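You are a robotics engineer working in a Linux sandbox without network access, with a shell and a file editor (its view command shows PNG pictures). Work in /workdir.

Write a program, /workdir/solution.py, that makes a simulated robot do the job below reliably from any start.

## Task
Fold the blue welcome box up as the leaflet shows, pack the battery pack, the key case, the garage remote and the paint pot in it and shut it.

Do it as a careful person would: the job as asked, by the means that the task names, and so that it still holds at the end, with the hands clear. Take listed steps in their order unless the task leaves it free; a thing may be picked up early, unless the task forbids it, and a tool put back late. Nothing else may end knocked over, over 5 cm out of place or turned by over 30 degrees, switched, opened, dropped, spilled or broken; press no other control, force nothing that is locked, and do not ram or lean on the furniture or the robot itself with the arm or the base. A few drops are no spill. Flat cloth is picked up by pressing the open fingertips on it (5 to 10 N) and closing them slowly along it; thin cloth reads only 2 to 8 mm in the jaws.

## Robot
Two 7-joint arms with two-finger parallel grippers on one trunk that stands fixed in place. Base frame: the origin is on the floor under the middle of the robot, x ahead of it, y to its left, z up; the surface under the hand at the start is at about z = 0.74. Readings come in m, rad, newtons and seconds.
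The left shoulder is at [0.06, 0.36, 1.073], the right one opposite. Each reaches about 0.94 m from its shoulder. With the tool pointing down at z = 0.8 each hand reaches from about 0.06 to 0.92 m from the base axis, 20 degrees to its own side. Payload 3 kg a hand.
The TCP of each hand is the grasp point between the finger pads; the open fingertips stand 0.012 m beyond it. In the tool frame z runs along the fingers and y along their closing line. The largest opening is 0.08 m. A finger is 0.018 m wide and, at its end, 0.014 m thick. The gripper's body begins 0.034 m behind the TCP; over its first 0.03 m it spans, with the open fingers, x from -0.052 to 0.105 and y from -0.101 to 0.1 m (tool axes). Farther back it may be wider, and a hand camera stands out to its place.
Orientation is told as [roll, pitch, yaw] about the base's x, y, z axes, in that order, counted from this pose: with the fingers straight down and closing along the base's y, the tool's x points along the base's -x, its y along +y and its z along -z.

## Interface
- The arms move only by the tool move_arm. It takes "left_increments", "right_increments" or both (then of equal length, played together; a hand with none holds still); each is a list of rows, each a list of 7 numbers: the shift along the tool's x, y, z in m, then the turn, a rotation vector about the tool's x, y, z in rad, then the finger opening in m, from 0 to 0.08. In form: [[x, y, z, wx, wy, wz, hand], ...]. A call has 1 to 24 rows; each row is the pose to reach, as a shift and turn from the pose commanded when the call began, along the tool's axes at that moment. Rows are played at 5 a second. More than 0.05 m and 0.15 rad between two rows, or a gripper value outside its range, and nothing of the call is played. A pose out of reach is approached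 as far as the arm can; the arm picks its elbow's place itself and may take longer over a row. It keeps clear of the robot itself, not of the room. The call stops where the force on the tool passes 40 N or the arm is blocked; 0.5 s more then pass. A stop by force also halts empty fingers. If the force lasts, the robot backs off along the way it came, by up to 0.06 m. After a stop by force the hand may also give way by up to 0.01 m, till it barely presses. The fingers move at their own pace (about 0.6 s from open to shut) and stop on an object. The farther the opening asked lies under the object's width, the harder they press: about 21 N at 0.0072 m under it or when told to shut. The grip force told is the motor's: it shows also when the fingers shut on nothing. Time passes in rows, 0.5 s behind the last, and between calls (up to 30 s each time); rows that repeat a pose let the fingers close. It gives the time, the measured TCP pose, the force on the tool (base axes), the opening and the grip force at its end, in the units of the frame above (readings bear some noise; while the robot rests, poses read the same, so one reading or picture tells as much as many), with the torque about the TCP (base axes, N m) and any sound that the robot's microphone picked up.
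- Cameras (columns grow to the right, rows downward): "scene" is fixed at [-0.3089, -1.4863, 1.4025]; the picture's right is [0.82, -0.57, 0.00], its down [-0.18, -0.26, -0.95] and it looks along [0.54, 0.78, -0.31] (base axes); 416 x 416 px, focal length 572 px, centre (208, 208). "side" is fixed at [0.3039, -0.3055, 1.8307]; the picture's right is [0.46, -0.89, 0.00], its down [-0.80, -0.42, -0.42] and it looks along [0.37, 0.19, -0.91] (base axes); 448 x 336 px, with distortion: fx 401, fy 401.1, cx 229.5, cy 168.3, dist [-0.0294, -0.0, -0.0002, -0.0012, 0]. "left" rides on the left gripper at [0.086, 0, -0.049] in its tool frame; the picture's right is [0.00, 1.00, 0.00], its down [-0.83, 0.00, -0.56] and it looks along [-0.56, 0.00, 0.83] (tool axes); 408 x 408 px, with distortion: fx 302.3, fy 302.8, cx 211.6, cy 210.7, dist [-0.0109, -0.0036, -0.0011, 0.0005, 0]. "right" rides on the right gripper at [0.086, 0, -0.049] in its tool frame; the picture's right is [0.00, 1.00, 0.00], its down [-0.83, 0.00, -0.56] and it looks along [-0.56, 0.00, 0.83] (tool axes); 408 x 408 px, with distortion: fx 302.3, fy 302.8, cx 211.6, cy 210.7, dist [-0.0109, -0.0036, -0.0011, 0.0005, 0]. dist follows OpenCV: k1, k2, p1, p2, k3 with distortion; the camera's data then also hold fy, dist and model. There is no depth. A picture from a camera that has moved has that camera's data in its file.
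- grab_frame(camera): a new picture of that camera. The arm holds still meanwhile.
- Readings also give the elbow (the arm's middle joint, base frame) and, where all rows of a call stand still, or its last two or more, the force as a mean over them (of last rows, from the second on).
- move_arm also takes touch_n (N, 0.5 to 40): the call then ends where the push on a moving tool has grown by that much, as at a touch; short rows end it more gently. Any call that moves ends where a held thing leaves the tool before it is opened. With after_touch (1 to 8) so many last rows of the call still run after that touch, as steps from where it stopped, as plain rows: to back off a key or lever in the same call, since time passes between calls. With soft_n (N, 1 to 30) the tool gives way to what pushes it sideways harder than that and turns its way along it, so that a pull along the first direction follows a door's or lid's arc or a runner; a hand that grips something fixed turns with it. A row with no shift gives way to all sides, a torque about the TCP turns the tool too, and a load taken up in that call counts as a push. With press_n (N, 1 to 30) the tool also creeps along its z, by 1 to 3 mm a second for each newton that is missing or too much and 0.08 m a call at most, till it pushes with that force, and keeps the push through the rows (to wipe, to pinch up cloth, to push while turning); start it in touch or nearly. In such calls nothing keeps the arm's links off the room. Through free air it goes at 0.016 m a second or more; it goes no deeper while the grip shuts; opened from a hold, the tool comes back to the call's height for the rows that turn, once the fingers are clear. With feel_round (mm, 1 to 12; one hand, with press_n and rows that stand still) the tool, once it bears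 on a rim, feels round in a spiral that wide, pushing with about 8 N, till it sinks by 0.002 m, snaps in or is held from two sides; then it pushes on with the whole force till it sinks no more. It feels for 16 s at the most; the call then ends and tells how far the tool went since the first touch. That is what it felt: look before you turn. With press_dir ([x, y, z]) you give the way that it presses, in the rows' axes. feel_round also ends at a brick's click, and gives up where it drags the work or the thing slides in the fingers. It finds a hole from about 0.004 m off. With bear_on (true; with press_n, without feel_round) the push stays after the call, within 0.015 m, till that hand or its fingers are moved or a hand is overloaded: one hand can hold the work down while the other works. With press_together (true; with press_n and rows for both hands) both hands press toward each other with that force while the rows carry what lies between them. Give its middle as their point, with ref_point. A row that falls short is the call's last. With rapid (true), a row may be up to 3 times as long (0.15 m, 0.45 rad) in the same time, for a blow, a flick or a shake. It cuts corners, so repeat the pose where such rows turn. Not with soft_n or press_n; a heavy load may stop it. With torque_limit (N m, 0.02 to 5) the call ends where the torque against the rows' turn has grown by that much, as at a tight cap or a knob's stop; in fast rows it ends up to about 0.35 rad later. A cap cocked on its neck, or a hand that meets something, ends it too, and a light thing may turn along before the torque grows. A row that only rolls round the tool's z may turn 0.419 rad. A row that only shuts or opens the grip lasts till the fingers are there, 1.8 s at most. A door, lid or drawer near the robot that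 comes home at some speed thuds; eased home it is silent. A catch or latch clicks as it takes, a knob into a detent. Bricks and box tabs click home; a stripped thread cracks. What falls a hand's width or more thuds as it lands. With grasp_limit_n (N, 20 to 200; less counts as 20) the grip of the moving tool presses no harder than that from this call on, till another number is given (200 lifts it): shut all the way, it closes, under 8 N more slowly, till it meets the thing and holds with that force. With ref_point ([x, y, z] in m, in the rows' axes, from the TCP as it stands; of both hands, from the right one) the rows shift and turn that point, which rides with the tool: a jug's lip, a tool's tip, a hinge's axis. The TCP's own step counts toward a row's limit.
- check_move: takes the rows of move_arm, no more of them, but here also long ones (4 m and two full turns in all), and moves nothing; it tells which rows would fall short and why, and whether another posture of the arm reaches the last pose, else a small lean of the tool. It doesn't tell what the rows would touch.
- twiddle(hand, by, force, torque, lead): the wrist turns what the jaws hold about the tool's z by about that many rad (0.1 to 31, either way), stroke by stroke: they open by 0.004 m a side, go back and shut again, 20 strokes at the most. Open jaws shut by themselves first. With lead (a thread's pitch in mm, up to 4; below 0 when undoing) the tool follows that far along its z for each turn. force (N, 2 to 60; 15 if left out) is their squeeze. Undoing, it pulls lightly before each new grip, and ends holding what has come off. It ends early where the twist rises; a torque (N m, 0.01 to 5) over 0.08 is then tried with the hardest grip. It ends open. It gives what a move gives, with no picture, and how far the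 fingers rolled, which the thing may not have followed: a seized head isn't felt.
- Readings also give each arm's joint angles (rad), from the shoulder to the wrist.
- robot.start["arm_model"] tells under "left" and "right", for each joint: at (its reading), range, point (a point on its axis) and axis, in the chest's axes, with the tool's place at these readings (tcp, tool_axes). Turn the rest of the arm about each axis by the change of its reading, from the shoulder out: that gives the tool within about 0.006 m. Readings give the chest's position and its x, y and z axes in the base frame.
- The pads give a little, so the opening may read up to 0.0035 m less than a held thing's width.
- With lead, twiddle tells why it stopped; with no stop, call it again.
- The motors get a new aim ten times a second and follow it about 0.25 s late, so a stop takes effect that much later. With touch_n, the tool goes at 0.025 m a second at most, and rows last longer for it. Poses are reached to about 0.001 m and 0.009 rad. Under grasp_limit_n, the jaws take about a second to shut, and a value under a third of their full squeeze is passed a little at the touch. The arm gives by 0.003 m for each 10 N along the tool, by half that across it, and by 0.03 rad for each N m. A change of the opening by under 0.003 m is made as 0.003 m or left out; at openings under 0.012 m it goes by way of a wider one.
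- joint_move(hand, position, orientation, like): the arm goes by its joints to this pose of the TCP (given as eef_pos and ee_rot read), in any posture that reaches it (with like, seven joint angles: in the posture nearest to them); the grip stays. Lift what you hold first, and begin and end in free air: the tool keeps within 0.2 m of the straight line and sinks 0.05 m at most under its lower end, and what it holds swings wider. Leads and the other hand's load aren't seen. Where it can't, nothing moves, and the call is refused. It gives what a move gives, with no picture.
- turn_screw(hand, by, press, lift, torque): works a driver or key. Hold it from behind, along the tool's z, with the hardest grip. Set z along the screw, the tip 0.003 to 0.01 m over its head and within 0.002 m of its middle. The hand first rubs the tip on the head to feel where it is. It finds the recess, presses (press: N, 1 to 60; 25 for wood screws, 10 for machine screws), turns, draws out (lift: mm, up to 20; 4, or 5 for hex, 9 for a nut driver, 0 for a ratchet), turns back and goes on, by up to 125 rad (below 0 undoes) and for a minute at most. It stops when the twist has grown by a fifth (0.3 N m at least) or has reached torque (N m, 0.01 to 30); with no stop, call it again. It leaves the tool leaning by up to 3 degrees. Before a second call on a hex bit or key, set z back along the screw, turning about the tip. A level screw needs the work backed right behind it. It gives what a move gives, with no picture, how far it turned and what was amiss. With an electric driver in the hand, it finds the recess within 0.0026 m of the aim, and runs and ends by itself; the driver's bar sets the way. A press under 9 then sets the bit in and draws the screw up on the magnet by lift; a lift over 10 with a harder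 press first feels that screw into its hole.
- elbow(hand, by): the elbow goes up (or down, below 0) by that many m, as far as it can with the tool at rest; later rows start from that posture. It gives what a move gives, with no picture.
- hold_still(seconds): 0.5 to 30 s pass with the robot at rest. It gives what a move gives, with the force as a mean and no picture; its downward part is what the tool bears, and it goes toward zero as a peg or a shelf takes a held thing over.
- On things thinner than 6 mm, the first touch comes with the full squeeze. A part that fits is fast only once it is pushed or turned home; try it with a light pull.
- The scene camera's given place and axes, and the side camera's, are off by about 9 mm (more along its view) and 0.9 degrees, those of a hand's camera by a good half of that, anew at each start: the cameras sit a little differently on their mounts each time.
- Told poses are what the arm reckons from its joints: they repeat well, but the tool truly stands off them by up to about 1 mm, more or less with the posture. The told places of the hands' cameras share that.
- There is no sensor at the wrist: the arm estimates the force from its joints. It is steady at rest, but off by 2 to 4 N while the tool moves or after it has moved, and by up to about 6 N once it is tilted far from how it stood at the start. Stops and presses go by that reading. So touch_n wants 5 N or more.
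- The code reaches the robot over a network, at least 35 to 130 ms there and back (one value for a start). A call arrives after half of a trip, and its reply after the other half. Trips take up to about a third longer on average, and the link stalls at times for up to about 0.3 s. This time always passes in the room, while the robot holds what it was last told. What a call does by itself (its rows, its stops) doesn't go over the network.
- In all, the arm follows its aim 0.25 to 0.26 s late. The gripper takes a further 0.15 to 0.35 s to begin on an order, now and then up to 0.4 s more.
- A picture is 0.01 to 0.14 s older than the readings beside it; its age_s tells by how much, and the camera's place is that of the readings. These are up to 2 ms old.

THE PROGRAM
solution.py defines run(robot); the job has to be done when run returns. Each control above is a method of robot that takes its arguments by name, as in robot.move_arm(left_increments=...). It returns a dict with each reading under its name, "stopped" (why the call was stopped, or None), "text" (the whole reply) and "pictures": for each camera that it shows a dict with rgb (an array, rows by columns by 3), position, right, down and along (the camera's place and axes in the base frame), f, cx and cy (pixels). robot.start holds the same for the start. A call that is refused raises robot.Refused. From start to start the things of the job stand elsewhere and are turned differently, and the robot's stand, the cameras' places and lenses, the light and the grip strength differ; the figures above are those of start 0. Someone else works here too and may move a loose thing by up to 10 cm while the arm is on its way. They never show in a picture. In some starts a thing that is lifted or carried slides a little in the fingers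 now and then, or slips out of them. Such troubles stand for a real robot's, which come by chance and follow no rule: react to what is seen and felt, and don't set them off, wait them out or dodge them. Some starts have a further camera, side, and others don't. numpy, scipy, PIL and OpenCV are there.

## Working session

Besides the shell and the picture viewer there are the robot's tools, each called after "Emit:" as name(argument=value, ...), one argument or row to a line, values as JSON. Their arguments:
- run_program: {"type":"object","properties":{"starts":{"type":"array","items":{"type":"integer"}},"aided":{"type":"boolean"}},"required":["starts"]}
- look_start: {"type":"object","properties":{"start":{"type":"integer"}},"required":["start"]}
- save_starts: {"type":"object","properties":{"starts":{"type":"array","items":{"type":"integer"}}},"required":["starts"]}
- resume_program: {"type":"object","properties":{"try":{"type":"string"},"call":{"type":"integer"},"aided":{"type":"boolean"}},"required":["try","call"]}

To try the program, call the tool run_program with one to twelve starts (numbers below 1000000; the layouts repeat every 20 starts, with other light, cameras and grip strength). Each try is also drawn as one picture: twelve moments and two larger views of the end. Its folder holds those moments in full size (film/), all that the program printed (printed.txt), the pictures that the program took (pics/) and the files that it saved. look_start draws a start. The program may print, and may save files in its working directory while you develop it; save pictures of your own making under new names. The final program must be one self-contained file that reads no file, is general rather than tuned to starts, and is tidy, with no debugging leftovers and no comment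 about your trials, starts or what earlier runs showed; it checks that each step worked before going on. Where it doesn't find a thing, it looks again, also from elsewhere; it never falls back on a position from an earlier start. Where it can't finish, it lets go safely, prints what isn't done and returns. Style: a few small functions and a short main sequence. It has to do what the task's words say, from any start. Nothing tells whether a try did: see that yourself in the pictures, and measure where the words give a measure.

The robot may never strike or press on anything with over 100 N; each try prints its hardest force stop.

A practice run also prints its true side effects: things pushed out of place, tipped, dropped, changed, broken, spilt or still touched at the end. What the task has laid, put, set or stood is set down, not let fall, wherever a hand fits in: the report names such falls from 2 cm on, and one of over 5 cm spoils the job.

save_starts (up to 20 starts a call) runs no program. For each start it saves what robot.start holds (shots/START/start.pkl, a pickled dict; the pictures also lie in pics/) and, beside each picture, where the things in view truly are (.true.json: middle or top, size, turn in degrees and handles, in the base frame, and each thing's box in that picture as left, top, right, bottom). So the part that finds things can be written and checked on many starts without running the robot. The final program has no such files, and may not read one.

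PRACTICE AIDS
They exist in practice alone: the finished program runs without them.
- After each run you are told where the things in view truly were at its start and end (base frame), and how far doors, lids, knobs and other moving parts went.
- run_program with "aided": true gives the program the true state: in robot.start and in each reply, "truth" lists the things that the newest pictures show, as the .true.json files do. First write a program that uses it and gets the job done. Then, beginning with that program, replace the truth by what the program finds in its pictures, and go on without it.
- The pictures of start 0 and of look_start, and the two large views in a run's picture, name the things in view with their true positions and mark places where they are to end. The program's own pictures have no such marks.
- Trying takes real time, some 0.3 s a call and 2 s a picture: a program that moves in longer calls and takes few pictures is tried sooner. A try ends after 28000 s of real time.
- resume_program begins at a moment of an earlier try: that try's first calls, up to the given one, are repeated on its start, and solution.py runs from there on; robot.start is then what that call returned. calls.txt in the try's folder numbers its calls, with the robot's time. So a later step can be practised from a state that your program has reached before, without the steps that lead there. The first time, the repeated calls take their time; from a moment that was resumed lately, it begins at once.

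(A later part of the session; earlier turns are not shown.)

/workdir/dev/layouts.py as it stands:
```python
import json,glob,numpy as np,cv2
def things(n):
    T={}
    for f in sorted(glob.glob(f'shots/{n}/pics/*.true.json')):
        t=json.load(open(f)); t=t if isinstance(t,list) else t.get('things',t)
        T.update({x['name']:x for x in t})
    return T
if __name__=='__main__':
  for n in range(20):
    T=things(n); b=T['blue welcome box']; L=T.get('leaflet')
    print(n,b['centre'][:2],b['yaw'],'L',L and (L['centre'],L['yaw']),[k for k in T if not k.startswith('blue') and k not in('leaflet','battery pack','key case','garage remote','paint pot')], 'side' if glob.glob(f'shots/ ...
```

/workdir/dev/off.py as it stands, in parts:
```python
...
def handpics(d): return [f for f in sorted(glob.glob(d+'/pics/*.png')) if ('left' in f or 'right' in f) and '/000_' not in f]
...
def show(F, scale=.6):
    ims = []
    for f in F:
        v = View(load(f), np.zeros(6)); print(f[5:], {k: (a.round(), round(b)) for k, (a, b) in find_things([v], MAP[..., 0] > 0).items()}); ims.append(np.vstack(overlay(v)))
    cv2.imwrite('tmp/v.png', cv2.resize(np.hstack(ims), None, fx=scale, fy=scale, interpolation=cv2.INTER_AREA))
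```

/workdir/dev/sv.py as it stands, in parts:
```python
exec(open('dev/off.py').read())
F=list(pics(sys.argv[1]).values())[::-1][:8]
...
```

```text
truly, parts that move: blue welcome box front wall turns from 90 (shut) to 0 (open) degrees: -0 at the start, -0.1 to 90.4 on the way, 89.4 at the end; blue welcome box wall top turns from 90 (shut) to 0 (open) degrees: -0 at the start, -0 to 96.7 on the way, 88.2 at the end; blue welcome box inner wall turns from 90 (shut) to 0 (open) degrees: 0 at the start, -1.6 to 109.6 on the way, 90.9 at the end; blue welcome box lid flap turns from 90 (shut) to 0 (open) degrees: 0 at the start, 0 to 109.3 on the way, 86.5 at the end; blue welcome box right front ear turns from 90 (shut) to 0 (open) degrees: -0 at the start, -0 to 168.6 on the way, 89.6 at the end; blue welcome box lid turns from 90 (shut) to 0 (open) degrees: 0 at the start, -2.4 to 93.1 on the way, 93.1 at the end; blue welcome box right lid wing turns from 90 (shut) to 0 (open) degrees: 0 at the start, 0 to 172 on the way, 90.5 at the end; blue welcome box right side turns from 90 (shut) to 0 (open) degrees: 0 at the start, 0 to 91.9 on the way, 89.3 at the end
The box is folded, packed and shut.

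start 73: the program ran to its end; ended at 744 s after 485 calls; force stops 0; side effects: none; picture: runs/087_start73/film.png
truly, at the start (base frame, m): blue welcome box middle [0.603, -0.135, 0.741], turned 18.0 degrees; battery pack middle [0.562, 0.476, 0.748], turned -172.0 degrees; blue welcome box inside top [0.603, -0.133, 0.743], turned 18.0 degrees; key case middle [0.607, -0.408, 0.749], turned -88.0 degrees; garage remote middle [0.425, -0.297, 0.748], turned -166.0 degrees; paint pot middle [0.52, 0.4, 0.75], turned -135.0 degrees; blue welcome box lid flap middle [0.497, 0.196, 0.741], turned to 0.0 degrees (shut 90.0, open 0.0); blue welcome box left front ear middle [0.531, -0.286, 0.741], turned to -0.0 degrees (shut 90.0, open 0.0); blue welcome box lid middle [0.531, 0.09, 0.741], turned to 0.0 degrees (shut 90.0, open 0.0); blue welcome box left side middle [0.493, -0.17, 0.741], turned to 0.0 degrees (shut 90.0, open 0.0); blue welcome box front wall middle [0.64, -0.25, 0.741], turned to -0.0 degrees (shut 90.0, open 0.0); blue welcome box wall top middle [0.648, -0.276, 0.741], turned to -0.0 degrees (shut 90.0, open 0.0); blue welcome box inner wall middle [0.657, -0.301, 0.741], turned to 0.0 degrees (shut 90.0, open 0.0); blue welcome box right lid wing middle [0.631, 0.126, 0.741], turned to 0.0 degrees (shut 90.0, open 0.0); blue welcome box left lid wing middle [0.429, 0.061, 0.741], turned to 0.0 degrees (shut 90.0, open 0.0); blue welcome box back wall middle [0.566, -0.02, 0.741], turned to -0.0 degrees (shut 90.0, open 0.0)
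truly, at the end (base frame, m): blue welcome box middle [0.52, -0.046, 0.741], turned 0.0 degrees; battery pack middle [0.488, -0.003, 0.751], turned -90.0 degrees; blue welcome box inside top [0.52, -0.044, 0.743], turned 0.0 degrees; key case middle [0.554, -0.084, 0.752], turned -89.0 degrees; garage remote middle [0.559, -0.003, 0.751], turned -180.0 degrees; paint pot middle [0.484, -0.082, 0.753], turned -136.0 degrees; blue welcome box wall top middle [0.52, -0.139, 0.79], turned to 88.9 degrees (shut 90.0, open 0.0); blue welcome box front wall middle [0.52, -0.143, 0.766], turned to 89.4 degrees (shut 90.0, open 0.0); blue welcome box inner wall middle [0.52, -0.135, 0.766], turned to 90.3 degrees (shut 90.0, open 0.0); blue welcome box lid flap middle [0.52, -0.131, 0.767], turned to 86.2 degrees (shut 90.0, open 0.0); blue welcome box left front ear middle [0.458, -0.139, 0.766], turned to 89.6 degrees (shut 90.0, open 0.0); blue welcome box right front ear middle [0.583, -0.139, 0.766], turned to 89.6 degrees (shut 90.0, open 0.0); blue welcome box lid middle [0.52, -0.039, 0.788], turned to 93.4 degrees (shut 90.0, open 0.0); blue welcome box left lid wing middle [0.433, -0.042, 0.769], turned to 90.7 degrees (shut 90.0, open 0.0); blue welcome box right lid wing middle [0.607, -0.042, 0.769], turned to 91.2 degrees (shut 90.0, open 0.0); blue welcome box left side middle [0.428, -0.046, 0.766], turned to 89.3 degrees (shut 90.0, open 0.0)
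truly, parts that move: blue welcome box lid flap turns from 90 (shut) to 0 (open) degrees: 0 at the start, 0 to 111.3 on the way, 86.2 at the end; blue welcome box left front ear turns from 90 (shut) to 0 (open) degrees: -0 at the start, -0 to 168.8 on the way, 89.6 at the end; blue welcome box lid turns from 90 (shut) to 0 (open) degrees: 0 at the start, -2.2 to 93.4 on the way, 93.4 at the end; blue welcome box left side turns from 90 (shut) to 0 (open) degrees: 0 at the start, 0 to 92 on the way, 89.3 at the end; blue welcome box front wall turns from 90 (shut) to 0 (open) degrees: -0 at the start, -0.2 to 90.1 on the way, 89.4 at the end; blue welcome box wall top turns from 90 (shut) to 0 (open) degrees: -0 at the start, -0 to 97.1 on the way, 88.9 at the end; blue welcome box inner wall turns from 90 (shut) to 0 (open) degrees: 0 at the start, 0 to 109.2 on the way, 90.3 at the end; blue welcome box right lid wing turns from 90 (shut) to 0 (open) degrees: 0 at the start, 0 to 172 on the way, 91.2 at the end
The box is folded, packed and shut.

start 74: the program ran to its end; ended at 716 s after 464 calls; force stops 0; side effects: none; picture: runs/087_start74/film.png
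truly, at the start (base frame, m): blue welcome box middle [0.491, -0.1, 0.741], turned 2.0 degrees; battery pack middle [0.709, 0.257, 0.748], turned 154.0 degrees; blue welcome box inside top [0.491, -0.099, 0.743], turned 2.0 degrees; key case middle [0.654, -0.414, 0.749], turned 28.0 degrees; garage remote middle [0.377, -0.301, 0.748], turned -127.0 degrees; paint pot middle [0.543, 0.389, 0.75], turned 87.0 degrees; blue welcome box right lid wing middle [0.588, 0.143, 0.741], turned to 0.0 degrees (shut 90.0, open 0.0); blue welcome box lid middle [0.482, 0.136, 0.741], turned to 0.0 degrees (shut 90.0, open 0.0); blue welcome box wall top middle [0.496, -0.248, 0.741], turned to -0.0 degrees (shut 90.0, open 0.0); blue welcome box front wall middle [0.495, -0.221, 0.741], turned to -0.0 degrees (shut 90.0, open 0.0); blue welcome box inner wall middle [0.497, -0.275, 0.741], turned to 0.0 degrees (shut 90.0, open 0.0); blue welcome box right back ear middle [0.602, 0.024, 0.741], turned to 0.0 degrees (shut 90.0, open 0.0); blue welcome box left front ear middle [0.38, -0.227, 0.741], turned to -0.0 degrees (shut 90.0, open 0.0); blue welcome box lid flap middle [0.478, 0.247, 0.741], turned to 0.0 degrees (shut 90.0, open 0.0); blue welcome box back wall middle [0.486, 0.02, 0.741], turned to -0.0 degrees (shut 90.0, open 0.0); blue welcome box right front ear middle [0.611, -0.218, 0.741], turned to -0.0 degrees (shut 90.0, open 0.0)
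truly, at the end (base frame, m): blue welcome box middle [0.468, -0.043, 0.741], turned 7.0 degrees; battery pack middle [0.433, -0.005, 0.751], turned 97.0 degrees; key case middle [0.506, -0.076, 0.752], turned 96.0 degrees; garage remote middle [0.502, 0.005, 0.751], turned -174.0 degrees; paint pot middle [0.437, -0.082, 0.753], turned 93.0 degrees; blue welcome box wall top middle [0.478, -0.136, 0.79], turned to 88.3 degrees (shut 90.0, open 0.0); blue welcome box front wall middle [0.479, -0.139, 0.766], turned to 89.4 degrees (shut 90.0, open 0.0); blue welcome box inner wall middle [0.478, -0.132, 0.766], turned to 90.8 degrees (shut 90.0, open 0.0); blue welcome box lid flap middle [0.477, -0.128, 0.768], turned to 86.5 degrees (shut 90.0, open 0.0); blue welcome box left front ear middle [0.416, -0.143, 0.766], turned to 89.6 degrees (shut 90.0, open 0.0); blue welcome box right front ear middle [0.54, -0.129, 0.766], turned to 89.6 degrees (shut 90.0, open 0.0); blue welcome box lid middle [0.467, -0.036, 0.788], turned to 93.2 degrees (shut 90.0, open 0.0); blue welcome box left lid wing middle [0.381, -0.049, 0.77], turned to 90.7 degrees (shut 90.0, open 0.0); blue welcome box right lid wing middle [0.553, -0.029, 0.77], turned to 90.4 degrees (shut 90.0, open 0.0); blue welcome box left side middle [0.376, -0.054, 0.766], turned to 89.3 degrees (shut 90.0, open 0.0); blue welcome box right side middle [0.559, -0.033, 0.766], turned to 89.3 degrees (shut 90.0, open 0.0)
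truly, parts that move: blue welcome box right lid wing turns from 90 (shut) to 0 (open) degrees: 0 at the start, 0 to 172 on the way, 90.4 at the end; blue welcome box lid turns from 90 (shut) to 0 (open) degrees: 0 at the start, -2.3 to 93.2 on the way, 93.2 at the end; blue welcome box wall top turns from 90 (shut) to 0 (open) degrees: -0 at the start, -0 to 96.9 on the way, 88.3 at the end; blue welcome box front wall turns from 90 (shut) to 0 (open) degrees: -0 at the start, -0.2 to 90.5 on the way, 89.4 at the end; blue welcome box inner wall turns from 90 (shut) to 0 (open) degrees: 0 at the start, 0 to 108.9 on the way, 90.8 at the end; blue welcome box right back ear turns from 90 (shut) to 0 (open) degrees: 0 at the start, 0 to 168.8 on the way, 89.5 at the end; blue welcome box left front ear turns from 90 (shut) to 0 (open) degrees: -0 at the start, -0 to 168.8 on the way, 89.6 at the end; blue welcome box lid flap turns from 90 (shut) to 0 (open) degrees: 0 at the start, 0 to 110 on the way, 86.5 at the end
The box is folded, packed and shut.

start 75: the program ran to its end; ended at 811 s after 525 calls; force stops 0; side effects: none; picture: runs/087_start75/film.png
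truly, at the start (base frame, m): blue welcome box middle [0.567, 0.081, 0.741], turned 33.0 degrees; battery pack middle [0.545, 0.432, 0.748], turned 129.0 degrees; blue welcome box inside top [0.566, 0.083, 0.743], turned 33.0 degrees; key case middle [0.587, -0.188, 0.749], turned -102.0 degrees; garage remote middle [0.454, -0.142, 0.748], turned -111.0 degrees; paint pot middle [0.598, 0.589, 0.75], turned -53.0 degrees; blue welcome box right lid wing middle [0.523, 0.34, 0.741], turned to 0.0 degrees (shut 90.0, open 0.0); blue welcome box left front ear middle [0.537, -0.084, 0.741], turned to -0.0 degrees (shut 90.0, open 0.0); blue welcome box lid middle [0.437, 0.279, 0.741], turned to -0.0 degrees (shut 90.0, open 0.0); blue welcome box inner wall middle [0.663, -0.065, 0.741], turned to 0.0 degrees (shut 90.0, open 0.0); blue welcome box wall top middle [0.648, -0.042, 0.741], turned to -0.0 degrees (shut 90.0, open 0.0); blue welcome box right back ear middle [0.597, 0.245, 0.741], turned to 0.0 degrees (shut 90.0, open 0.0); blue welcome box front wall middle [0.633, -0.019, 0.741], turned to -0.0 degrees (shut 90.0, open 0.0); blue welcome box lid flap middle [0.376, 0.372, 0.741], turned to 0.0 degrees (shut 90.0, open 0.0); blue welcome box back wall middle [0.5, 0.182, 0.741], turned to -0.0 degrees (shut 90.0, open 0.0); blue welcome box left side middle [0.47, 0.018, 0.741], turned to 0.0 degrees (shut 90.0, open 0.0)
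truly, at the end (base frame, m): blue welcome box middle [0.528, 0.096, 0.741], turned 0.0 degrees; battery pack middle [0.497, 0.139, 0.751], turned 90.0 degrees; blue welcome box inside top [0.528, 0.097, 0.743], turned 0.0 degrees; key case middle [0.564, 0.059, 0.752], turned -90.0 degrees; garage remote middle [0.568, 0.138, 0.751], turned 179.0 degrees; paint pot middle [0.492, 0.061, 0.753], turned -52.0 degrees; blue welcome box wall top middle [0.528, 0.002, 0.79], turned to 87.6 degrees (shut 90.0, open 0.0); blue welcome box front wall middle [0.528, -0.001, 0.766], turned to 89.4 degrees (shut 90.0, open 0.0); blue welcome box inner wall middle [0.528, 0.006, 0.766], turned to 91.6 degrees (shut 90.0, open 0.0); blue welcome box lid flap middle [0.528, 0.011, 0.768], turned to 86.4 degrees (shut 90.0, open 0.0); blue welcome box right front ear middle [0.59, 0.002, 0.766], turned to 89.6 degrees (shut 90.0, open 0.0); blue welcome box left front ear middle [0.465, 0.002, 0.766], turned to 89.6 degrees (shut 90.0, open 0.0); blue welcome box lid middle [0.528, 0.103, 0.788], turned to 93.3 degrees (shut 90.0, open 0.0); blue welcome box right lid wing middle [0.615, 0.1, 0.77], turned to 90.7 degrees (shut 90.0, open 0.0); blue welcome box left lid wing middle [0.441, 0.1, 0.77], turned to 90.7 degrees (shut 90.0, open 0.0); blue welcome box right side middle [0.62, 0.096, 0.766], turned to 89.3 degrees (shut 90.0, open 0.0)
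truly, parts that move: blue welcome box right lid wing turns from 90 (shut) to 0 (open) degrees: 0 at the start, 0 to 172 on the way, 90.7 at the end; blue welcome box left front ear turns from 90 (shut) to 0 (open) degrees: -0 at the start, -0 to 168.9 on the way, 89.6 at the end; blue welcome box lid turns from 90 (shut) to 0 (open) degrees: -0 at the start, -2.3 to 93.3 on the way, 93.3 at the end; blue welcome box inner wall turns from 90 (shut) to 0 (open) degrees: 0 at the start, -1.5 to 110.3 on the way, 91.6 at the end; blue welcome box wall top turns from 90 (shut) to 0 (open) degrees: -0 at the start, -0 to 89.1 on the way, 87.6 at the end; blue welcome box right back ear turns from 90 (shut) to 0 (open) degrees: 0 at the start, 0 to 168.2 on the way, 89.5 at the end; blue welcome box front wall turns from 90 (shut) to 0 (open) degrees: -0 at the start, -0.2 to 90.7 on the way, 89.4 at the end; blue welcome box lid flap turns from 90 (shut) to 0 (open) degrees: 0 at the start, 0 to 110.8 on the way, 86.4 at the end
Could not make room: the garage remote is not between the fingers.
The box is folded, packed and shut.

start 76: the program ran to its end; ended at 789 s after 514 calls; force stops 0; side effects: none; picture: runs/087_start76/film.png
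truly, at the start (base frame, m): blue welcome box middle [0.654, 0.049, 0.741], turned -8.0 degrees; battery pack middle [0.644, 0.5, 0.748], turned 75.0 degrees; blue welcome box inside top [0.654, 0.05, 0.743], turned -8.0 degrees; key case middle [0.524, -0.255, 0.749], turned -152.0 degrees; garage remote middle [0.682, -0.321, 0.748], turned 52.0 degrees; paint pot middle [0.433, 0.373, 0.75], turned 161.0 degrees; blue welcome box left lid wing middle [0.581, 0.3, 0.741], turned to 0.0 degrees (shut 90.0, open 0.0); blue welcome box left back ear middle [0.555, 0.183, 0.741], turned to 0.0 degrees (shut 90.0, open 0.0); blue welcome box left front ear middle [0.523, -0.057, 0.741], turned to -0.0 degrees (shut 90.0, open 0.0); blue welcome box inner wall middle [0.631, -0.125, 0.741], turned to 0.0 degrees (shut 90.0, open 0.0); blue welcome box wall top middle [0.634, -0.098, 0.741], turned to -0.0 degrees (shut 90.0, open 0.0); blue welcome box front wall middle [0.638, -0.071, 0.741], turned to -0.0 degrees (shut 90.0, open 0.0); blue welcome box lid middle [0.685, 0.283, 0.741], turned to 0.0 degrees (shut 90.0, open 0.0); blue welcome box back wall middle [0.67, 0.168, 0.741], turned to -0.0 degrees (shut 90.0, open 0.0); blue welcome box left side middle [0.539, 0.064, 0.741], turned to 0.0 degrees (shut 90.0, open 0.0); blue welcome box lid flap middle [0.7, 0.393, 0.741], turned to 0.0 degrees (shut 90.0, open 0.0)
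truly, at the end (base frame, m): blue welcome box middle [0.518, 0.035, 0.741], turned 0.0 degrees; battery pack middle [0.489, 0.076, 0.751], turned 91.0 degrees; blue welcome box inside top [0.518, 0.036, 0.743], turned 0.0 degrees; key case middle [0.554, -0.002, 0.752], turned -90.0 degrees; garage remote middle [0.559, 0.078, 0.751], turned 0.0 degrees; paint pot middle [0.484, -0.002, 0.753], turned 161.0 degrees; blue welcome box wall top middle [0.519, -0.059, 0.79], turned to 87.9 degrees (shut 90.0, open 0.0); blue welcome box front wall middle [0.519, -0.062, 0.766], turned to 89.4 degrees (shut 90.0, open 0.0); blue welcome box inner wall middle [0.519, -0.055, 0.766], turned to 91.3 degrees (shut 90.0, open 0.0); blue welcome box lid flap middle [0.519, -0.051, 0.768], turned to 86.4 degrees (shut 90.0, open 0.0); blue welcome box right front ear middle [0.581, -0.058, 0.766], turned to 89.6 degrees (shut 90.0, open 0.0); blue welcome box left front ear middle [0.456, -0.059, 0.766], turned to 89.6 degrees (shut 90.0, open 0.0); blue welcome box lid middle [0.518, 0.042, 0.788], turned to 93.2 degrees (shut 90.0, open 0.0); blue welcome box right lid wing middle [0.605, 0.039, 0.77], turned to 90.2 degrees (shut 90.0, open 0.0); blue welcome box left lid wing middle [0.431, 0.038, 0.77], turned to 90.8 degrees (shut 90.0, open 0.0); blue welcome box right side middle [0.61, 0.035, 0.766], turned to 89.3 degrees (shut 90.0, open 0.0)
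truly, parts that move: blue welcome box left lid wing turns from 90 (shut) to 0 (open) degrees: 0 at the start, 0 to 172 on the way, 90.8 at the end; blue welcome box left back ear turns from 90 (shut) to 0 (open) degrees: 0 at the start, 0 to 168.5 on the way, 89.5 at the end; blue welcome box left front ear turns from 90 (shut) to 0 (open) degrees: -0 at the start, -0 to 168.4 on the way, 89.6 at the end; blue welcome box inner wall turns from 90 (shut) to 0 (open) degrees: 0 at the start, -1.6 to 110.3 on the way, 91.3 at the end; blue welcome box wall top turns from 90 (shut) to 0 (open) degrees: -0 at the start, -0 to 88.5 on the way, 87.9 at the end; blue welcome box front wall turns from 90 (shut) to 0 (open) degrees: -0 at the start, -0.2 to 90 on the way, 89.4 at the end; blue welcome box lid turns from 90 (shut) to 0 (open) degrees: 0 at the start, -2.3 to 93.2 on the way, 93.2 at the end; blue welcome box back wall turns from 90 (shut) to 0 (open) degrees: -0 at the start, -0.2 to 90.5 on the way, 87.4 at the end
Could not make room: the key case is not between the fingers.
The box is folded, packed and shut.

start 77: the program ran to its end; ended at 761 s after 511 calls; force stops 0; side effects: none; picture: runs/087_start77/film.png
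truly, at the start (base frame, m): blue welcome box middle [0.543, -0.107, 0.741], turned -8.0 degrees; battery pack middle [0.574, 0.475, 0.748], turned -162.0 degrees; blue welcome box inside top [0.543, -0.105, 0.743], turned -8.0 degrees; key case middle [0.752, -0.246, 0.749], turned -51.0 degrees; garage remote middle [0.527, -0.409, 0.748], turned 61.0 degrees; paint pot middle [0.612, 0.356, 0.75], turned -145.0 degrees; blue welcome box left lid wing middle [0.47, 0.145, 0.741], turned to 0.0 degrees (shut 90.0, open 0.0); blue welcome box lid flap middle [0.59, 0.237, 0.741], turned to 0.0 degrees (shut 90.0, open 0.0); blue welcome box lid middle [0.575, 0.127, 0.741], turned to 0.0 degrees (shut 90.0, open 0.0); blue welcome box inner wall middle [0.519, -0.28, 0.741], turned to 0.0 degrees (shut 90.0, open 0.0); blue welcome box wall top middle [0.523, -0.253, 0.741], turned to -0.0 degrees (shut 90.0, open 0.0); blue welcome box right front ear middle [0.641, -0.244, 0.741], turned to -0.0 degrees (shut 90.0, open 0.0); blue welcome box front wall middle [0.526, -0.226, 0.741], turned to -0.0 degrees (shut 90.0, open 0.0); blue welcome box left back ear middle [0.445, 0.028, 0.741], turned to 0.0 degrees (shut 90.0, open 0.0); blue welcome box right lid wing middle [0.68, 0.116, 0.741], turned to 0.0 degrees (shut 90.0, open 0.0); blue welcome box back wall middle [0.559, 0.013, 0.741], turned to -0.0 degrees (shut 90.0, open 0.0)
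truly, at the end (base frame, m): blue welcome box middle [0.498, -0.044, 0.741], turned -3.0 degrees; battery pack middle [0.467, 0.001, 0.751], turned -93.0 degrees; blue welcome box inside top [0.498, -0.042, 0.743], turned -3.0 degrees; key case middle [0.532, -0.082, 0.752], turned -93.0 degrees; garage remote middle [0.541, -0.003, 0.751], turned -2.0 degrees; paint pot middle [0.462, -0.077, 0.753], turned -152.0 degrees; blue welcome box wall top middle [0.494, -0.137, 0.79], turned to 86.8 degrees (shut 90.0, open 0.0); blue welcome box front wall middle [0.493, -0.141, 0.766], turned to 89.4 degrees (shut 90.0, open 0.0); blue welcome box inner wall middle [0.494, -0.133, 0.766], turned to 92.3 degrees (shut 90.0, open 0.0); blue welcome box lid flap middle [0.494, -0.129, 0.768], turned to 86.4 degrees (shut 90.0, open 0.0); blue welcome box right front ear middle [0.556, -0.14, 0.766], turned to 89.6 degrees (shut 90.0, open 0.0); blue welcome box left front ear middle [0.431, -0.134, 0.766], turned to 89.6 degrees (shut 90.0, open 0.0); blue welcome box lid middle [0.498, -0.037, 0.788], turned to 93.3 degrees (shut 90.0, open 0.0); blue welcome box right lid wing middle [0.585, -0.044, 0.769], turned to 90.7 degrees (shut 90.0, open 0.0); blue welcome box left lid wing middle [0.412, -0.036, 0.769], turned to 91.3 degrees (shut 90.0, open 0.0); blue welcome box right side middle [0.59, -0.048, 0.766], turned to 89.3 degrees (shut 90.0, open 0.0)
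truly, parts that move: blue welcome box left lid wing turns from 90 (shut) to 0 (open) degrees: 0 at the start, 0 to 172 on the way, 91.3 at the end; blue welcome box lid flap turns from 90 (shut) to 0 (open) degrees: 0 at the start, 0 to 112.6 on the way, 86.4 at the end; blue welcome box lid turns from 90 (shut) to 0 (open) degrees: 0 at the start, -1.4 to 93.3 on the way, 93.3 at the end; blue welcome box inner wall turns from 90 (shut) to 0 (open) degrees: 0 at the start, -1.6 to 110.1 on the way, 92.3 at the end; blue welcome box wall top turns from 90 (shut) to 0 (open) degrees: -0 at the start, -0 to 87.1 on the way, 86.8 at the end; blue welcome box right front ear turns from 90 (shut) to 0 (open) degrees: -0 at the start, -0 to 168.5 on the way, 89.6 at the end; blue welcome box front wall turns from 90 (shut) to 0 (open) degrees: -0 at the start, -0.1 to 90.2 on the way, 89.4 at the end; blue welcome box left back ear turns from 90 (shut) to 0 (open) degrees: 0 at the start, 0 to 168.5 on the way, 89.6 at the end
Could not pack the key case: the key case is no longer where it was.
The box is folded, packed and shut.

start 78: the program ran to its end; ended at 807 s after 545 calls; force stops 0; side effects: none; picture: runs/087_start78/film.png
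truly, at the start (base frame, m): blue welcome box middle [0.564, -0.051, 0.741], turned 31.0 degrees; battery pack middle [0.589, 0.476, 0.748], turned -47.0 degrees; blue welcome box inside top [0.563, -0.05, 0.743], turned 31.0 degrees; key case middle [0.721, -0.334, 0.749], turned 112.0 degrees; garage remote middle [0.533, -0.327, 0.748], turned 29.0 degrees; paint pot middle [0.539, 0.326, 0.75], turned -153.0 degrees; blue welcome box left front ear middle [0.527, -0.216, 0.741], turned to -0.0 degrees (shut 90.0, open 0.0); blue welcome box right lid wing middle [0.533, 0.209, 0.741], turned to 0.0 degrees (shut 90.0, open 0.0); blue welcome box inner wall middle [0.653, -0.202, 0.741], turned to 0.0 degrees (shut 90.0, open 0.0); blue welcome box wall top middle [0.64, -0.179, 0.741], turned to -0.0 degrees (shut 90.0, open 0.0); blue welcome box right back ear middle [0.602, 0.111, 0.741], turned to 0.0 degrees (shut 90.0, open 0.0); blue welcome box lid middle [0.444, 0.152, 0.741], turned to -0.0 degrees (shut 90.0, open 0.0); blue welcome box front wall middle [0.626, -0.155, 0.741], turned to -0.0 degrees (shut 90.0, open 0.0); blue welcome box back wall middle [0.502, 0.052, 0.741], turned to -0.0 degrees (shut 90.0, open 0.0); blue welcome box left side middle [0.465, -0.11, 0.741], turned to 0.0 degrees (shut 90.0, open 0.0); blue welcome box lid flap middle [0.387, 0.247, 0.741], turned to 0.0 degrees (shut 90.0, open 0.0)
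truly, at the end (base frame, m): blue welcome box middle [0.53, -0.043, 0.741], turned 0.0 degrees; battery pack middle [0.498, -0.003, 0.751], turned -90.0 degrees; blue welcome box inside top [0.53, -0.041, 0.743], turned 0.0 degrees; garage remote middle [0.57, 0.0, 0.751], turned 0.0 degrees; paint pot middle [0.492, -0.082, 0.753], turned -153.0 degrees; blue welcome box wall top middle [0.53, -0.137, 0.79], turned to 88.3 degrees (shut 90.0, open 0.0); blue welcome box front wall middle [0.53, -0.14, 0.766], turned to 89.4 degrees (shut 90.0, open 0.0); blue welcome box inner wall middle [0.53, -0.133, 0.766], turned to 90.8 degrees (shut 90.0, open 0.0); blue welcome box lid flap middle [0.53, -0.128, 0.768], turned to 86.4 degrees (shut 90.0, open 0.0); blue welcome box left front ear middle [0.468, -0.136, 0.766], turned to 89.6 degrees (shut 90.0, open 0.0); blue welcome box right front ear middle [0.593, -0.136, 0.766], turned to 89.6 degrees (shut 90.0, open 0.0); blue welcome box lid middle [0.53, -0.036, 0.788], turned to 93.2 degrees (shut 90.0, open 0.0); blue welcome box left lid wing middle [0.443, -0.039, 0.77], turned to 90.4 degrees (shut 90.0, open 0.0); blue welcome box right lid wing middle [0.617, -0.039, 0.77], turned to 90.7 degrees (shut 90.0, open 0.0); blue welcome box left side middle [0.438, -0.043, 0.766], turned to 89.3 degrees (shut 90.0, open 0.0); blue welcome box right side middle [0.622, -0.043, 0.766], turned to 89.3 degrees (shut 90.0, open 0.0)
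truly, parts that move: blue welcome box left front ear turns from 90 (shut) to 0 (open) degrees: -0 at the start, -0 to 169.1 on the way, 89.6 at the end; blue welcome box right lid wing turns from 90 (shut) to 0 (open) degrees: 0 at the start, 0 to 172 on the way, 90.7 at the end; blue welcome box inner wall turns from 90 (shut) to 0 (open) degrees: 0 at the start, 0 to 109.9 on the way, 90.8 at the end; blue welcome box wall top turns from 90 (shut) to 0 (open) degrees: -0 at the start, -0 to 97.3 on the way, 88.3 at the end; blue welcome box right back ear turns from 90 (shut) to 0 (open) degrees: 0 at the start, 0 to 168.9 on the way, 89.5 at the end; blue welcome box lid turns from 90 (shut) to 0 (open) degrees: -0 at the start, -2.4 to 93.2 on the way, 93.2 at the end; blue welcome box front wall turns from 90 (shut) to 0 (open) degrees: -0 at the start, -0.1 to 90.1 on the way, 89.4 at the end; blue welcome box back wall turns from 90 (shut) to 0 (open) degrees: -0 at the start, -0.1 to 90.5 on the way, 87.4 at the end
Could not pack the key case: the key case is not between the fingers.
Could not pack the key case: the key case is not between the fingers.
The box is folded, packed and shut.

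start 79: the program ran to its end; ended at 733 s after 475 calls; force stops 0; side effects: none; picture: runs/087_start79/film.png
truly, at the start (base frame, m): blue welcome box middle [0.491, 0.019, 0.741], turned -15.0 degrees; battery pack middle [0.43, 0.463, 0.748], turned 180.0 degrees; blue welcome box inside top [0.492, 0.021, 0.743], turned -15.0 degrees; key case middle [0.446, -0.291, 0.749], turned 157.0 degrees; garage remote middle [0.768, -0.311, 0.748], turned -168.0 degrees; paint pot middle [0.491, 0.548, 0.75], turned -8.0 degrees; blue welcome box lid flap middle [0.583, 0.354, 0.741], turned to 0.0 degrees (shut 90.0, open 0.0); blue welcome box lid middle [0.554, 0.247, 0.741], turned to 0.0 degrees (shut 90.0, open 0.0); blue welcome box right front ear middle [0.57, -0.13, 0.741], turned to -0.0 degrees (shut 90.0, open 0.0); blue welcome box right lid wing middle [0.657, 0.222, 0.741], turned to 0.0 degrees (shut 90.0, open 0.0); blue welcome box left lid wing middle [0.453, 0.278, 0.741], turned to 0.0 degrees (shut 90.0, open 0.0); blue welcome box right side middle [0.603, -0.012, 0.741], turned to 0.0 degrees (shut 90.0, open 0.0); blue welcome box front wall middle [0.459, -0.097, 0.741], turned to -0.0 degrees (shut 90.0, open 0.0); blue welcome box wall top middle [0.452, -0.124, 0.741], turned to -0.0 degrees (shut 90.0, open 0.0); blue welcome box back wall middle [0.523, 0.136, 0.741], turned to -0.0 degrees (shut 90.0, open 0.0); blue welcome box inner wall middle [0.445, -0.15, 0.741], turned to 0.0 degrees (shut 90.0, open 0.0)
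truly, at the end (base frame, m): blue welcome box middle [0.517, 0.016, 0.741], turned -5.0 degrees; battery pack middle [0.492, 0.06, 0.751], turned 85.0 degrees; blue welcome box inside top [0.517, 0.017, 0.743], turned -5.0 degrees; key case middle [0.549, -0.025, 0.752], turned 84.0 degrees; paint pot middle [0.479, -0.019, 0.753], turned -13.0 degrees; blue welcome box wall top middle [0.509, -0.078, 0.79], turned to 87.2 degrees (shut 90.0, open 0.0); blue welcome box front wall middle [0.508, -0.081, 0.766], turned to 89.4 degrees (shut 90.0, open 0.0); blue welcome box inner wall middle [0.509, -0.074, 0.766], turned to 91.9 degrees (shut 90.0, open 0.0); blue welcome box lid flap middle [0.509, -0.069, 0.767], turned to 86.4 degrees (shut 90.0, open 0.0); blue welcome box right front ear middle [0.571, -0.083, 0.766], turned to 89.6 degrees (shut 90.0, open 0.0); blue welcome box left front ear middle [0.446, -0.072, 0.766], turned to 89.6 degrees (shut 90.0, open 0.0); blue welcome box lid middle [0.518, 0.023, 0.788], turned to 93.3 degrees (shut 90.0, open 0.0); blue welcome box right lid wing middle [0.604, 0.011, 0.769], turned to 90.6 degrees (shut 90.0, open 0.0); blue welcome box left lid wing middle [0.431, 0.028, 0.769], turned to 90.7 degrees (shut 90.0, open 0.0); blue welcome box right side middle [0.609, 0.007, 0.766], turned to 89.3 degrees (shut 90.0, open 0.0); blue welcome box left side middle [0.426, 0.024, 0.766], turned to 89.3 degrees (shut 90.0, open 0.0)
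truly, parts that move: blue welcome box lid flap turns from 90 (shut) to 0 (open) degrees: 0 at the start, 0 to 110.7 on the way, 86.4 at the end; blue welcome box lid turns from 90 (shut) to 0 (open) degrees: 0 at the start, -2.4 to 93.3 on the way, 93.3 at the end; blue welcome box right front ear turns from 90 (shut) to 0 (open) degrees: -0 at the start, -0 to 168.5 on the way, 89.6 at the end; blue welcome box right lid wing turns from 90 (shut) to 0 (open) degrees: 0 at the start, 0 to 172 on the way, 90.6 at the end; blue welcome box left lid wing turns from 90 (shut) to 0 (open) degrees: 0 at the start, 0 to 172 on the way, 90.7 at the end; blue welcome box right side turns from 90 (shut) to 0 (open) degrees: 0 at the start, -0.1 to 91.9 on the way, 89.3 at the end; blue welcome box front wall turns from 90 (shut) to 0 (open) degrees: -0 at the start, -0.2 to 90.4 on the way, 89.4 at the end; blue welcome box wall top turns from 90 (shut) to 0 (open) degrees: -0 at the start, -0 to 94 on the way, 87.2 at the end
The box is folded, packed and shut.

start 80: the program ran to its end; ended at 731 s after 480 calls; force stops 0; side effects: none; picture: runs/087_start80/film.png
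truly, at the start (base frame, m): blue welcome box middle [0.582, -0.035, 0.741], turned -34.0 degrees; battery pack middle [0.596, 0.365, 0.748], turned 143.0 degrees; blue welcome box inside top [0.583, -0.034, 0.743], turned -34.0 degrees; key case middle [0.591, -0.37, 0.749], turned -52.0 degrees; garage remote middle [0.625, -0.56, 0.748], turned -139.0 degrees; paint pot middle [0.756, 0.363, 0.75], turned -164.0 degrees; blue welcome box left lid wing middle [0.627, 0.223, 0.741], turned to 0.0 degrees (shut 90.0, open 0.0); blue welcome box left back ear middle [0.553, 0.129, 0.741], turned to 0.0 degrees (shut 90.0, open 0.0); blue welcome box lid middle [0.713, 0.162, 0.741], turned to 0.0 degrees (shut 90.0, open 0.0); blue welcome box back wall middle [0.649, 0.066, 0.741], turned to -0.0 degrees (shut 90.0, open 0.0); blue welcome box inner wall middle [0.485, -0.181, 0.741], turned to 0.0 degrees (shut 90.0, open 0.0); blue welcome box left side middle [0.486, 0.029, 0.741], turned to 0.0 degrees (shut 90.0, open 0.0); blue welcome box right front ear middle [0.611, -0.201, 0.741], turned to -0.0 degrees (shut 90.0, open 0.0); blue welcome box wall top middle [0.5, -0.158, 0.741], turned to -0.0 degrees (shut 90.0, open 0.0); blue welcome box front wall middle [0.515, -0.135, 0.741], turned to -0.0 degrees (shut 90.0, open 0.0); blue welcome box lid flap middle [0.775, 0.254, 0.741], turned to 0.0 degrees (shut 90.0, open 0.0)
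truly, at the end (base frame, m): blue welcome box middle [0.531, -0.105, 0.741], turned 0.0 degrees; battery pack middle [0.499, -0.061, 0.751], turned 90.0 degrees; blue welcome box inside top [0.531, -0.104, 0.743], turned 0.0 degrees; key case middle [0.565, -0.143, 0.752], turned -90.0 degrees; garage remote middle [0.569, -0.062, 0.751], turned 180.0 degrees; paint pot middle [0.492, -0.141, 0.753], turned -164.0 degrees; blue welcome box wall top middle [0.531, -0.199, 0.79], turned to 88.4 degrees (shut 90.0, open 0.0); blue welcome box front wall middle [0.531, -0.202, 0.766], turned to 89.4 degrees (shut 90.0, open 0.0); blue welcome box inner wall middle [0.531, -0.195, 0.766], turned to 90.8 degrees (shut 90.0, open 0.0); blue welcome box lid flap middle [0.531, -0.191, 0.767], turned to 86.3 degrees (shut 90.0, open 0.0); blue welcome box left front ear middle [0.468, -0.199, 0.766], turned to 89.6 degrees (shut 90.0, open 0.0); blue welcome box right front ear middle [0.593, -0.199, 0.766], turned to 89.6 degrees (shut 90.0, open 0.0); blue welcome box lid middle [0.531, -0.098, 0.788], turned to 93.4 degrees (shut 90.0, open 0.0); blue welcome box left lid wing middle [0.444, -0.101, 0.769], turned to 90.2 degrees (shut 90.0, open 0.0); blue welcome box right lid wing middle [0.617, -0.101, 0.769], turned to 90.4 degrees (shut 90.0, open 0.0); blue welcome box left side middle [0.439, -0.105, 0.766], turned to 89.3 degrees (shut 90.0, open 0.0)
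truly, parts that move: blue welcome box left lid wing turns from 90 (shut) to 0 (open) degrees: 0 at the start, 0 to 171.4 on the way, 90.2 at the end; blue welcome box left back ear turns from 90 (shut) to 0 (open) degrees: 0 at the start, 0 to 169.7 on the way, 89.5 at the end; blue welcome box lid turns from 90 (shut) to 0 (open) degrees: 0 at the start, -2.3 to 93.4 on the way, 93.4 at the end; blue welcome box back wall turns from 90 (shut) to 0 (open) degrees: -0 at the start, -0.2 to 90.5 on the way, 87.4 at the end; blue welcome box inner wall turns from 90 (shut) to 0 (open) degrees: 0 at the start, 0 to 110.3 on the way, 90.8 at the end; blue welcome box left side turns from 90 (shut) to 0 (open) degrees: 0 at the start, 0 to 92 on the way, 89.3 at the end; blue welcome box right front ear turns from 90 (shut) to 0 (open) degrees: -0 at the start, -0 to 168.7 on the way, 89.6 at the end; blue welcome box wall top turns from 90 (shut) to 0 (open) degrees: -0 at the start, -0 to 96.3 on the way, 88.4 at the end
The box is folded, packed and shut.

start 87: the program ran to its end; ended at 727 s after 476 calls; force stops 1, the hardest at 40 N; side effects: none; picture: runs/087_start87/film.png
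truly, at the start (base frame, m): blue welcome box middle [0.459, -0.01, 0.741], turned 19.0 degrees; battery pack middle [0.46, 0.401, 0.748], turned -21.0 degrees; blue welcome box inside top [0.458, -0.009, 0.743], turned 19.0 degrees; key case middle [0.446, -0.398, 0.749], turned -136.0 degrees; garage remote middle [0.717, -0.285, 0.748], turned -100.0 degrees; paint pot middle [0.631, 0.151, 0.75], turned 167.0 degrees; blue welcome box inner wall middle [0.517, -0.175, 0.741], turned to 0.0 degrees (shut 90.0, open 0.0); blue welcome box wall top middle [0.508, -0.15, 0.741], turned to -0.0 degrees (shut 90.0, open 0.0); blue welcome box right back ear middle [0.528, 0.141, 0.741], turned to 0.0 degrees (shut 90.0, open 0.0); leaflet middle [0.792, 0.065, 0.873], turned -96.0 degrees; blue welcome box front wall middle [0.499, -0.124, 0.741], turned to -0.0 degrees (shut 90.0, open 0.0); blue welcome box right side middle [0.568, 0.028, 0.741], turned to 0.0 degrees (shut 90.0, open 0.0); blue welcome box left front ear middle [0.39, -0.164, 0.741], turned to -0.0 degrees (shut 90.0, open 0.0); blue welcome box right lid wing middle [0.48, 0.251, 0.741], turned to 0.0 degrees (shut 90.0, open 0.0); blue welcome box right front ear middle [0.609, -0.088, 0.741], turned to -0.0 degrees (shut 90.0, open 0.0); blue welcome box back wall middle [0.419, 0.104, 0.741], turned to -0.0 degrees (shut 90.0, open 0.0)
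truly, at the end (base frame, m): blue welcome box middle [0.46, -0.004, 0.741], turned -4.0 degrees; battery pack middle [0.432, 0.042, 0.751], turned -94.0 degrees; blue welcome box inside top [0.461, -0.003, 0.743], turned -4.0 degrees; key case middle [0.492, -0.043, 0.752], turned -93.0 degrees; garage remote middle [0.503, 0.035, 0.751], turned 176.0 degrees; paint pot middle [0.423, -0.035, 0.753], turned 104.0 degrees; blue welcome box wall top middle [0.455, -0.098, 0.79], turned to 87.1 degrees (shut 90.0, open 0.0); blue welcome box front wall middle [0.454, -0.101, 0.766], turned to 89.4 degrees (shut 90.0, open 0.0); blue welcome box inner wall middle [0.455, -0.094, 0.766], turned to 92.0 degrees (shut 90.0, open 0.0); blue welcome box lid flap middle [0.455, -0.089, 0.767], turned to 86.2 degrees (shut 90.0, open 0.0); blue welcome box right front ear middle [0.517, -0.102, 0.766], turned to 89.6 degrees (shut 90.0, open 0.0); blue welcome box left front ear middle [0.392, -0.094, 0.766], turned to 89.6 degrees (shut 90.0, open 0.0); blue welcome box lid middle [0.461, 0.003, 0.788], turned to 93.5 degrees (shut 90.0, open 0.0); blue welcome box right lid wing middle [0.547, -0.006, 0.769], turned to 90.6 degrees (shut 90.0, open 0.0); blue welcome box right side middle [0.552, -0.01, 0.766], turned to 89.3 degrees (shut 90.0, open 0.0); blue welcome box left lid wing middle [0.374, 0.005, 0.769], turned to 90.3 degrees (shut 90.0, open 0.0)
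truly, parts that move: blue welcome box inner wall turns from 90 (shut) to 0 (open) degrees: 0 at the start, 0 to 110.1 on the way, 92 at the end; blue welcome box wall top turns from 90 (shut) to 0 (open) degrees: -0 at the start, -0 to 88.2 on the way, 87.1 at the end; blue welcome box right back ear turns from 90 (shut) to 0 (open) degrees: 0 at the start, 0 to 168.8 on the way, 89.6 at the end; blue welcome box front wall turns from 90 (shut) to 0 (open) degrees: -0 at the start, -0.2 to 90.6 on the way, 89.4 at the end; blue welcome box right side turns from 90 (shut) to 0 (open) degrees: 0 at the start, -0.1 to 91.9 on the way, 89.3 at the end; blue welcome box left front ear turns from 90 (shut) to 0 (open) degrees: -0 at the start, -0 to 168.3 on the way, 89.6 at the end; blue welcome box right lid wing turns from 90 (shut) to 0 (open) degrees: 0 at the start, 0 to 172 on the way, 90.6 at the end; blue welcome box right front ear turns from 90 (shut) to 0 (open) degrees: -0 at the start, -0 to 169.3 on the way, 89.6 at the end
The box is folded, packed and shut.
```

```bash
cd /workdir; python - <<'E'
exec(open('dev/off.py').read())
rows=[[],[]]
S=[71,72,73,74,75,76,77,78,79,80,87]
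for s in S:
    F=[f for f in sorted(handpics(f'runs/087_start{s}'),key=lambda f:int(f.split('/')[-1].split('_')[0])) if 'right' in f]
    for r,f in zip(rows,F[-2:]):
        im=cv2.resize(cv2.imread(f)[80:380,55:355],(200,200),interpolation=cv2.INTER_AREA); cv2.putText(im,str(s),(3,14),0,.5,(0,0,255),2); r.append(im)
for r in rows: r.append(r[0]*0)
cv2.imwrite('tmp/v.png',np.vstack([np.hstack(r[i:i+6]) for i in (0,6) for r in rows]))
E
md5sum solution.py tmp/final081.py; grep -n -i -E "open\(|truth|pickle|trial|start [0-9]|debug" solution.py; awk 'length>120' solution.py | wc -l
```

```text
c5980fa2d9c97dd3881cc6fcb272f20a  solution.py
c5980fa2d9c97dd3881cc6fcb272f20a  tmp/final081.py
0
```

View /workdir/tmp/v.png

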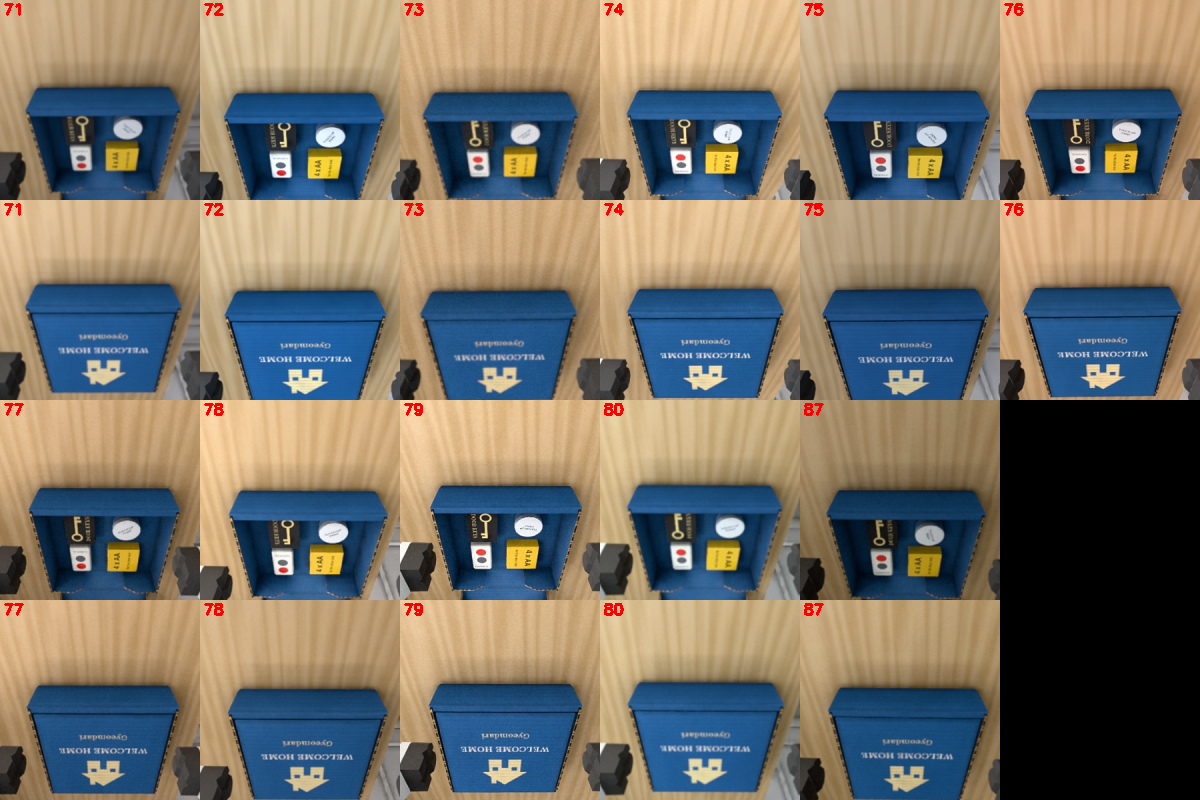

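View /workdir/runs/087_start78/film.png

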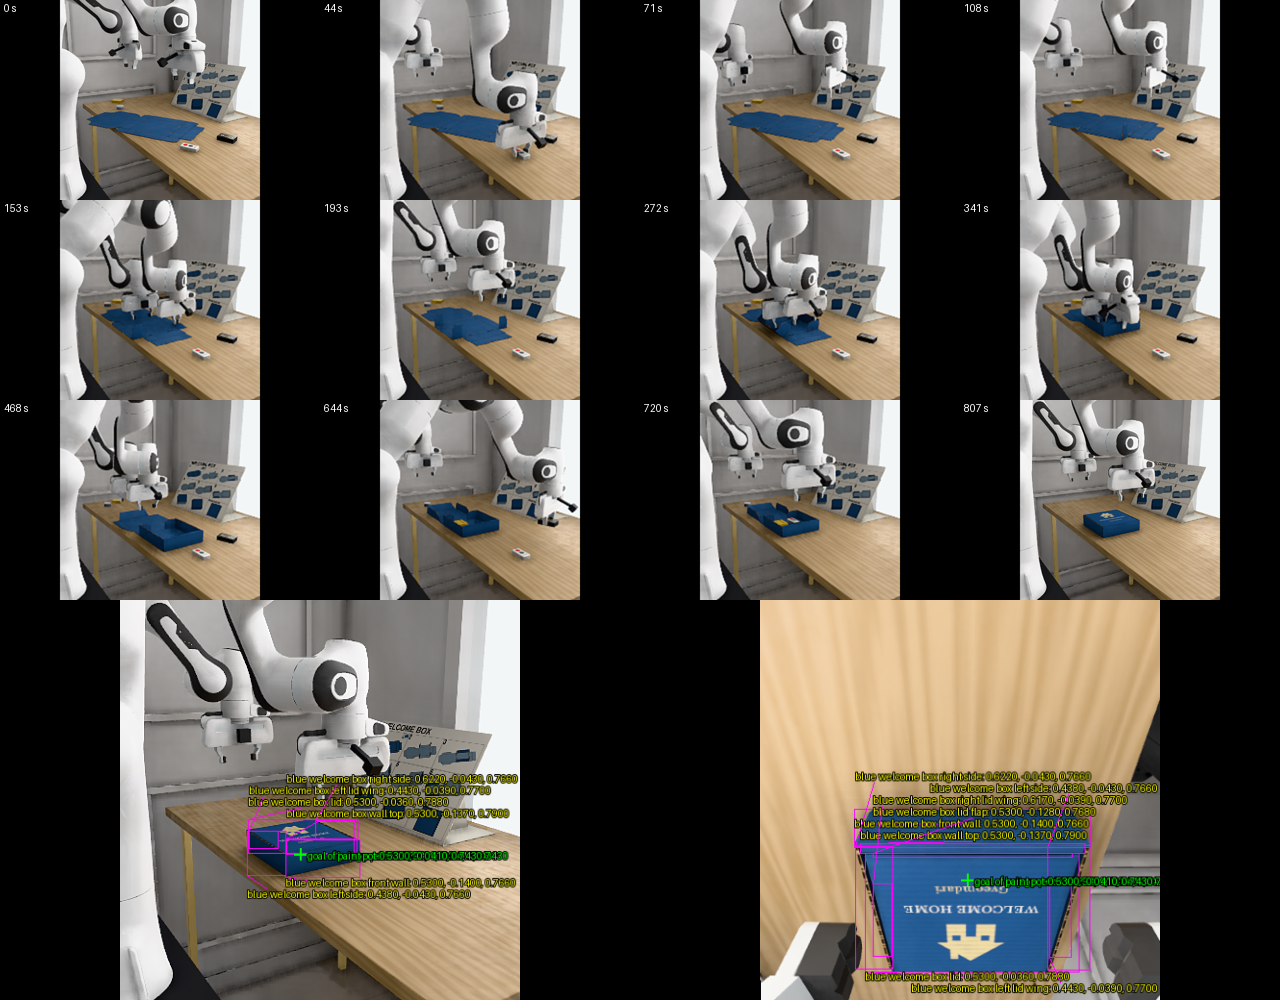

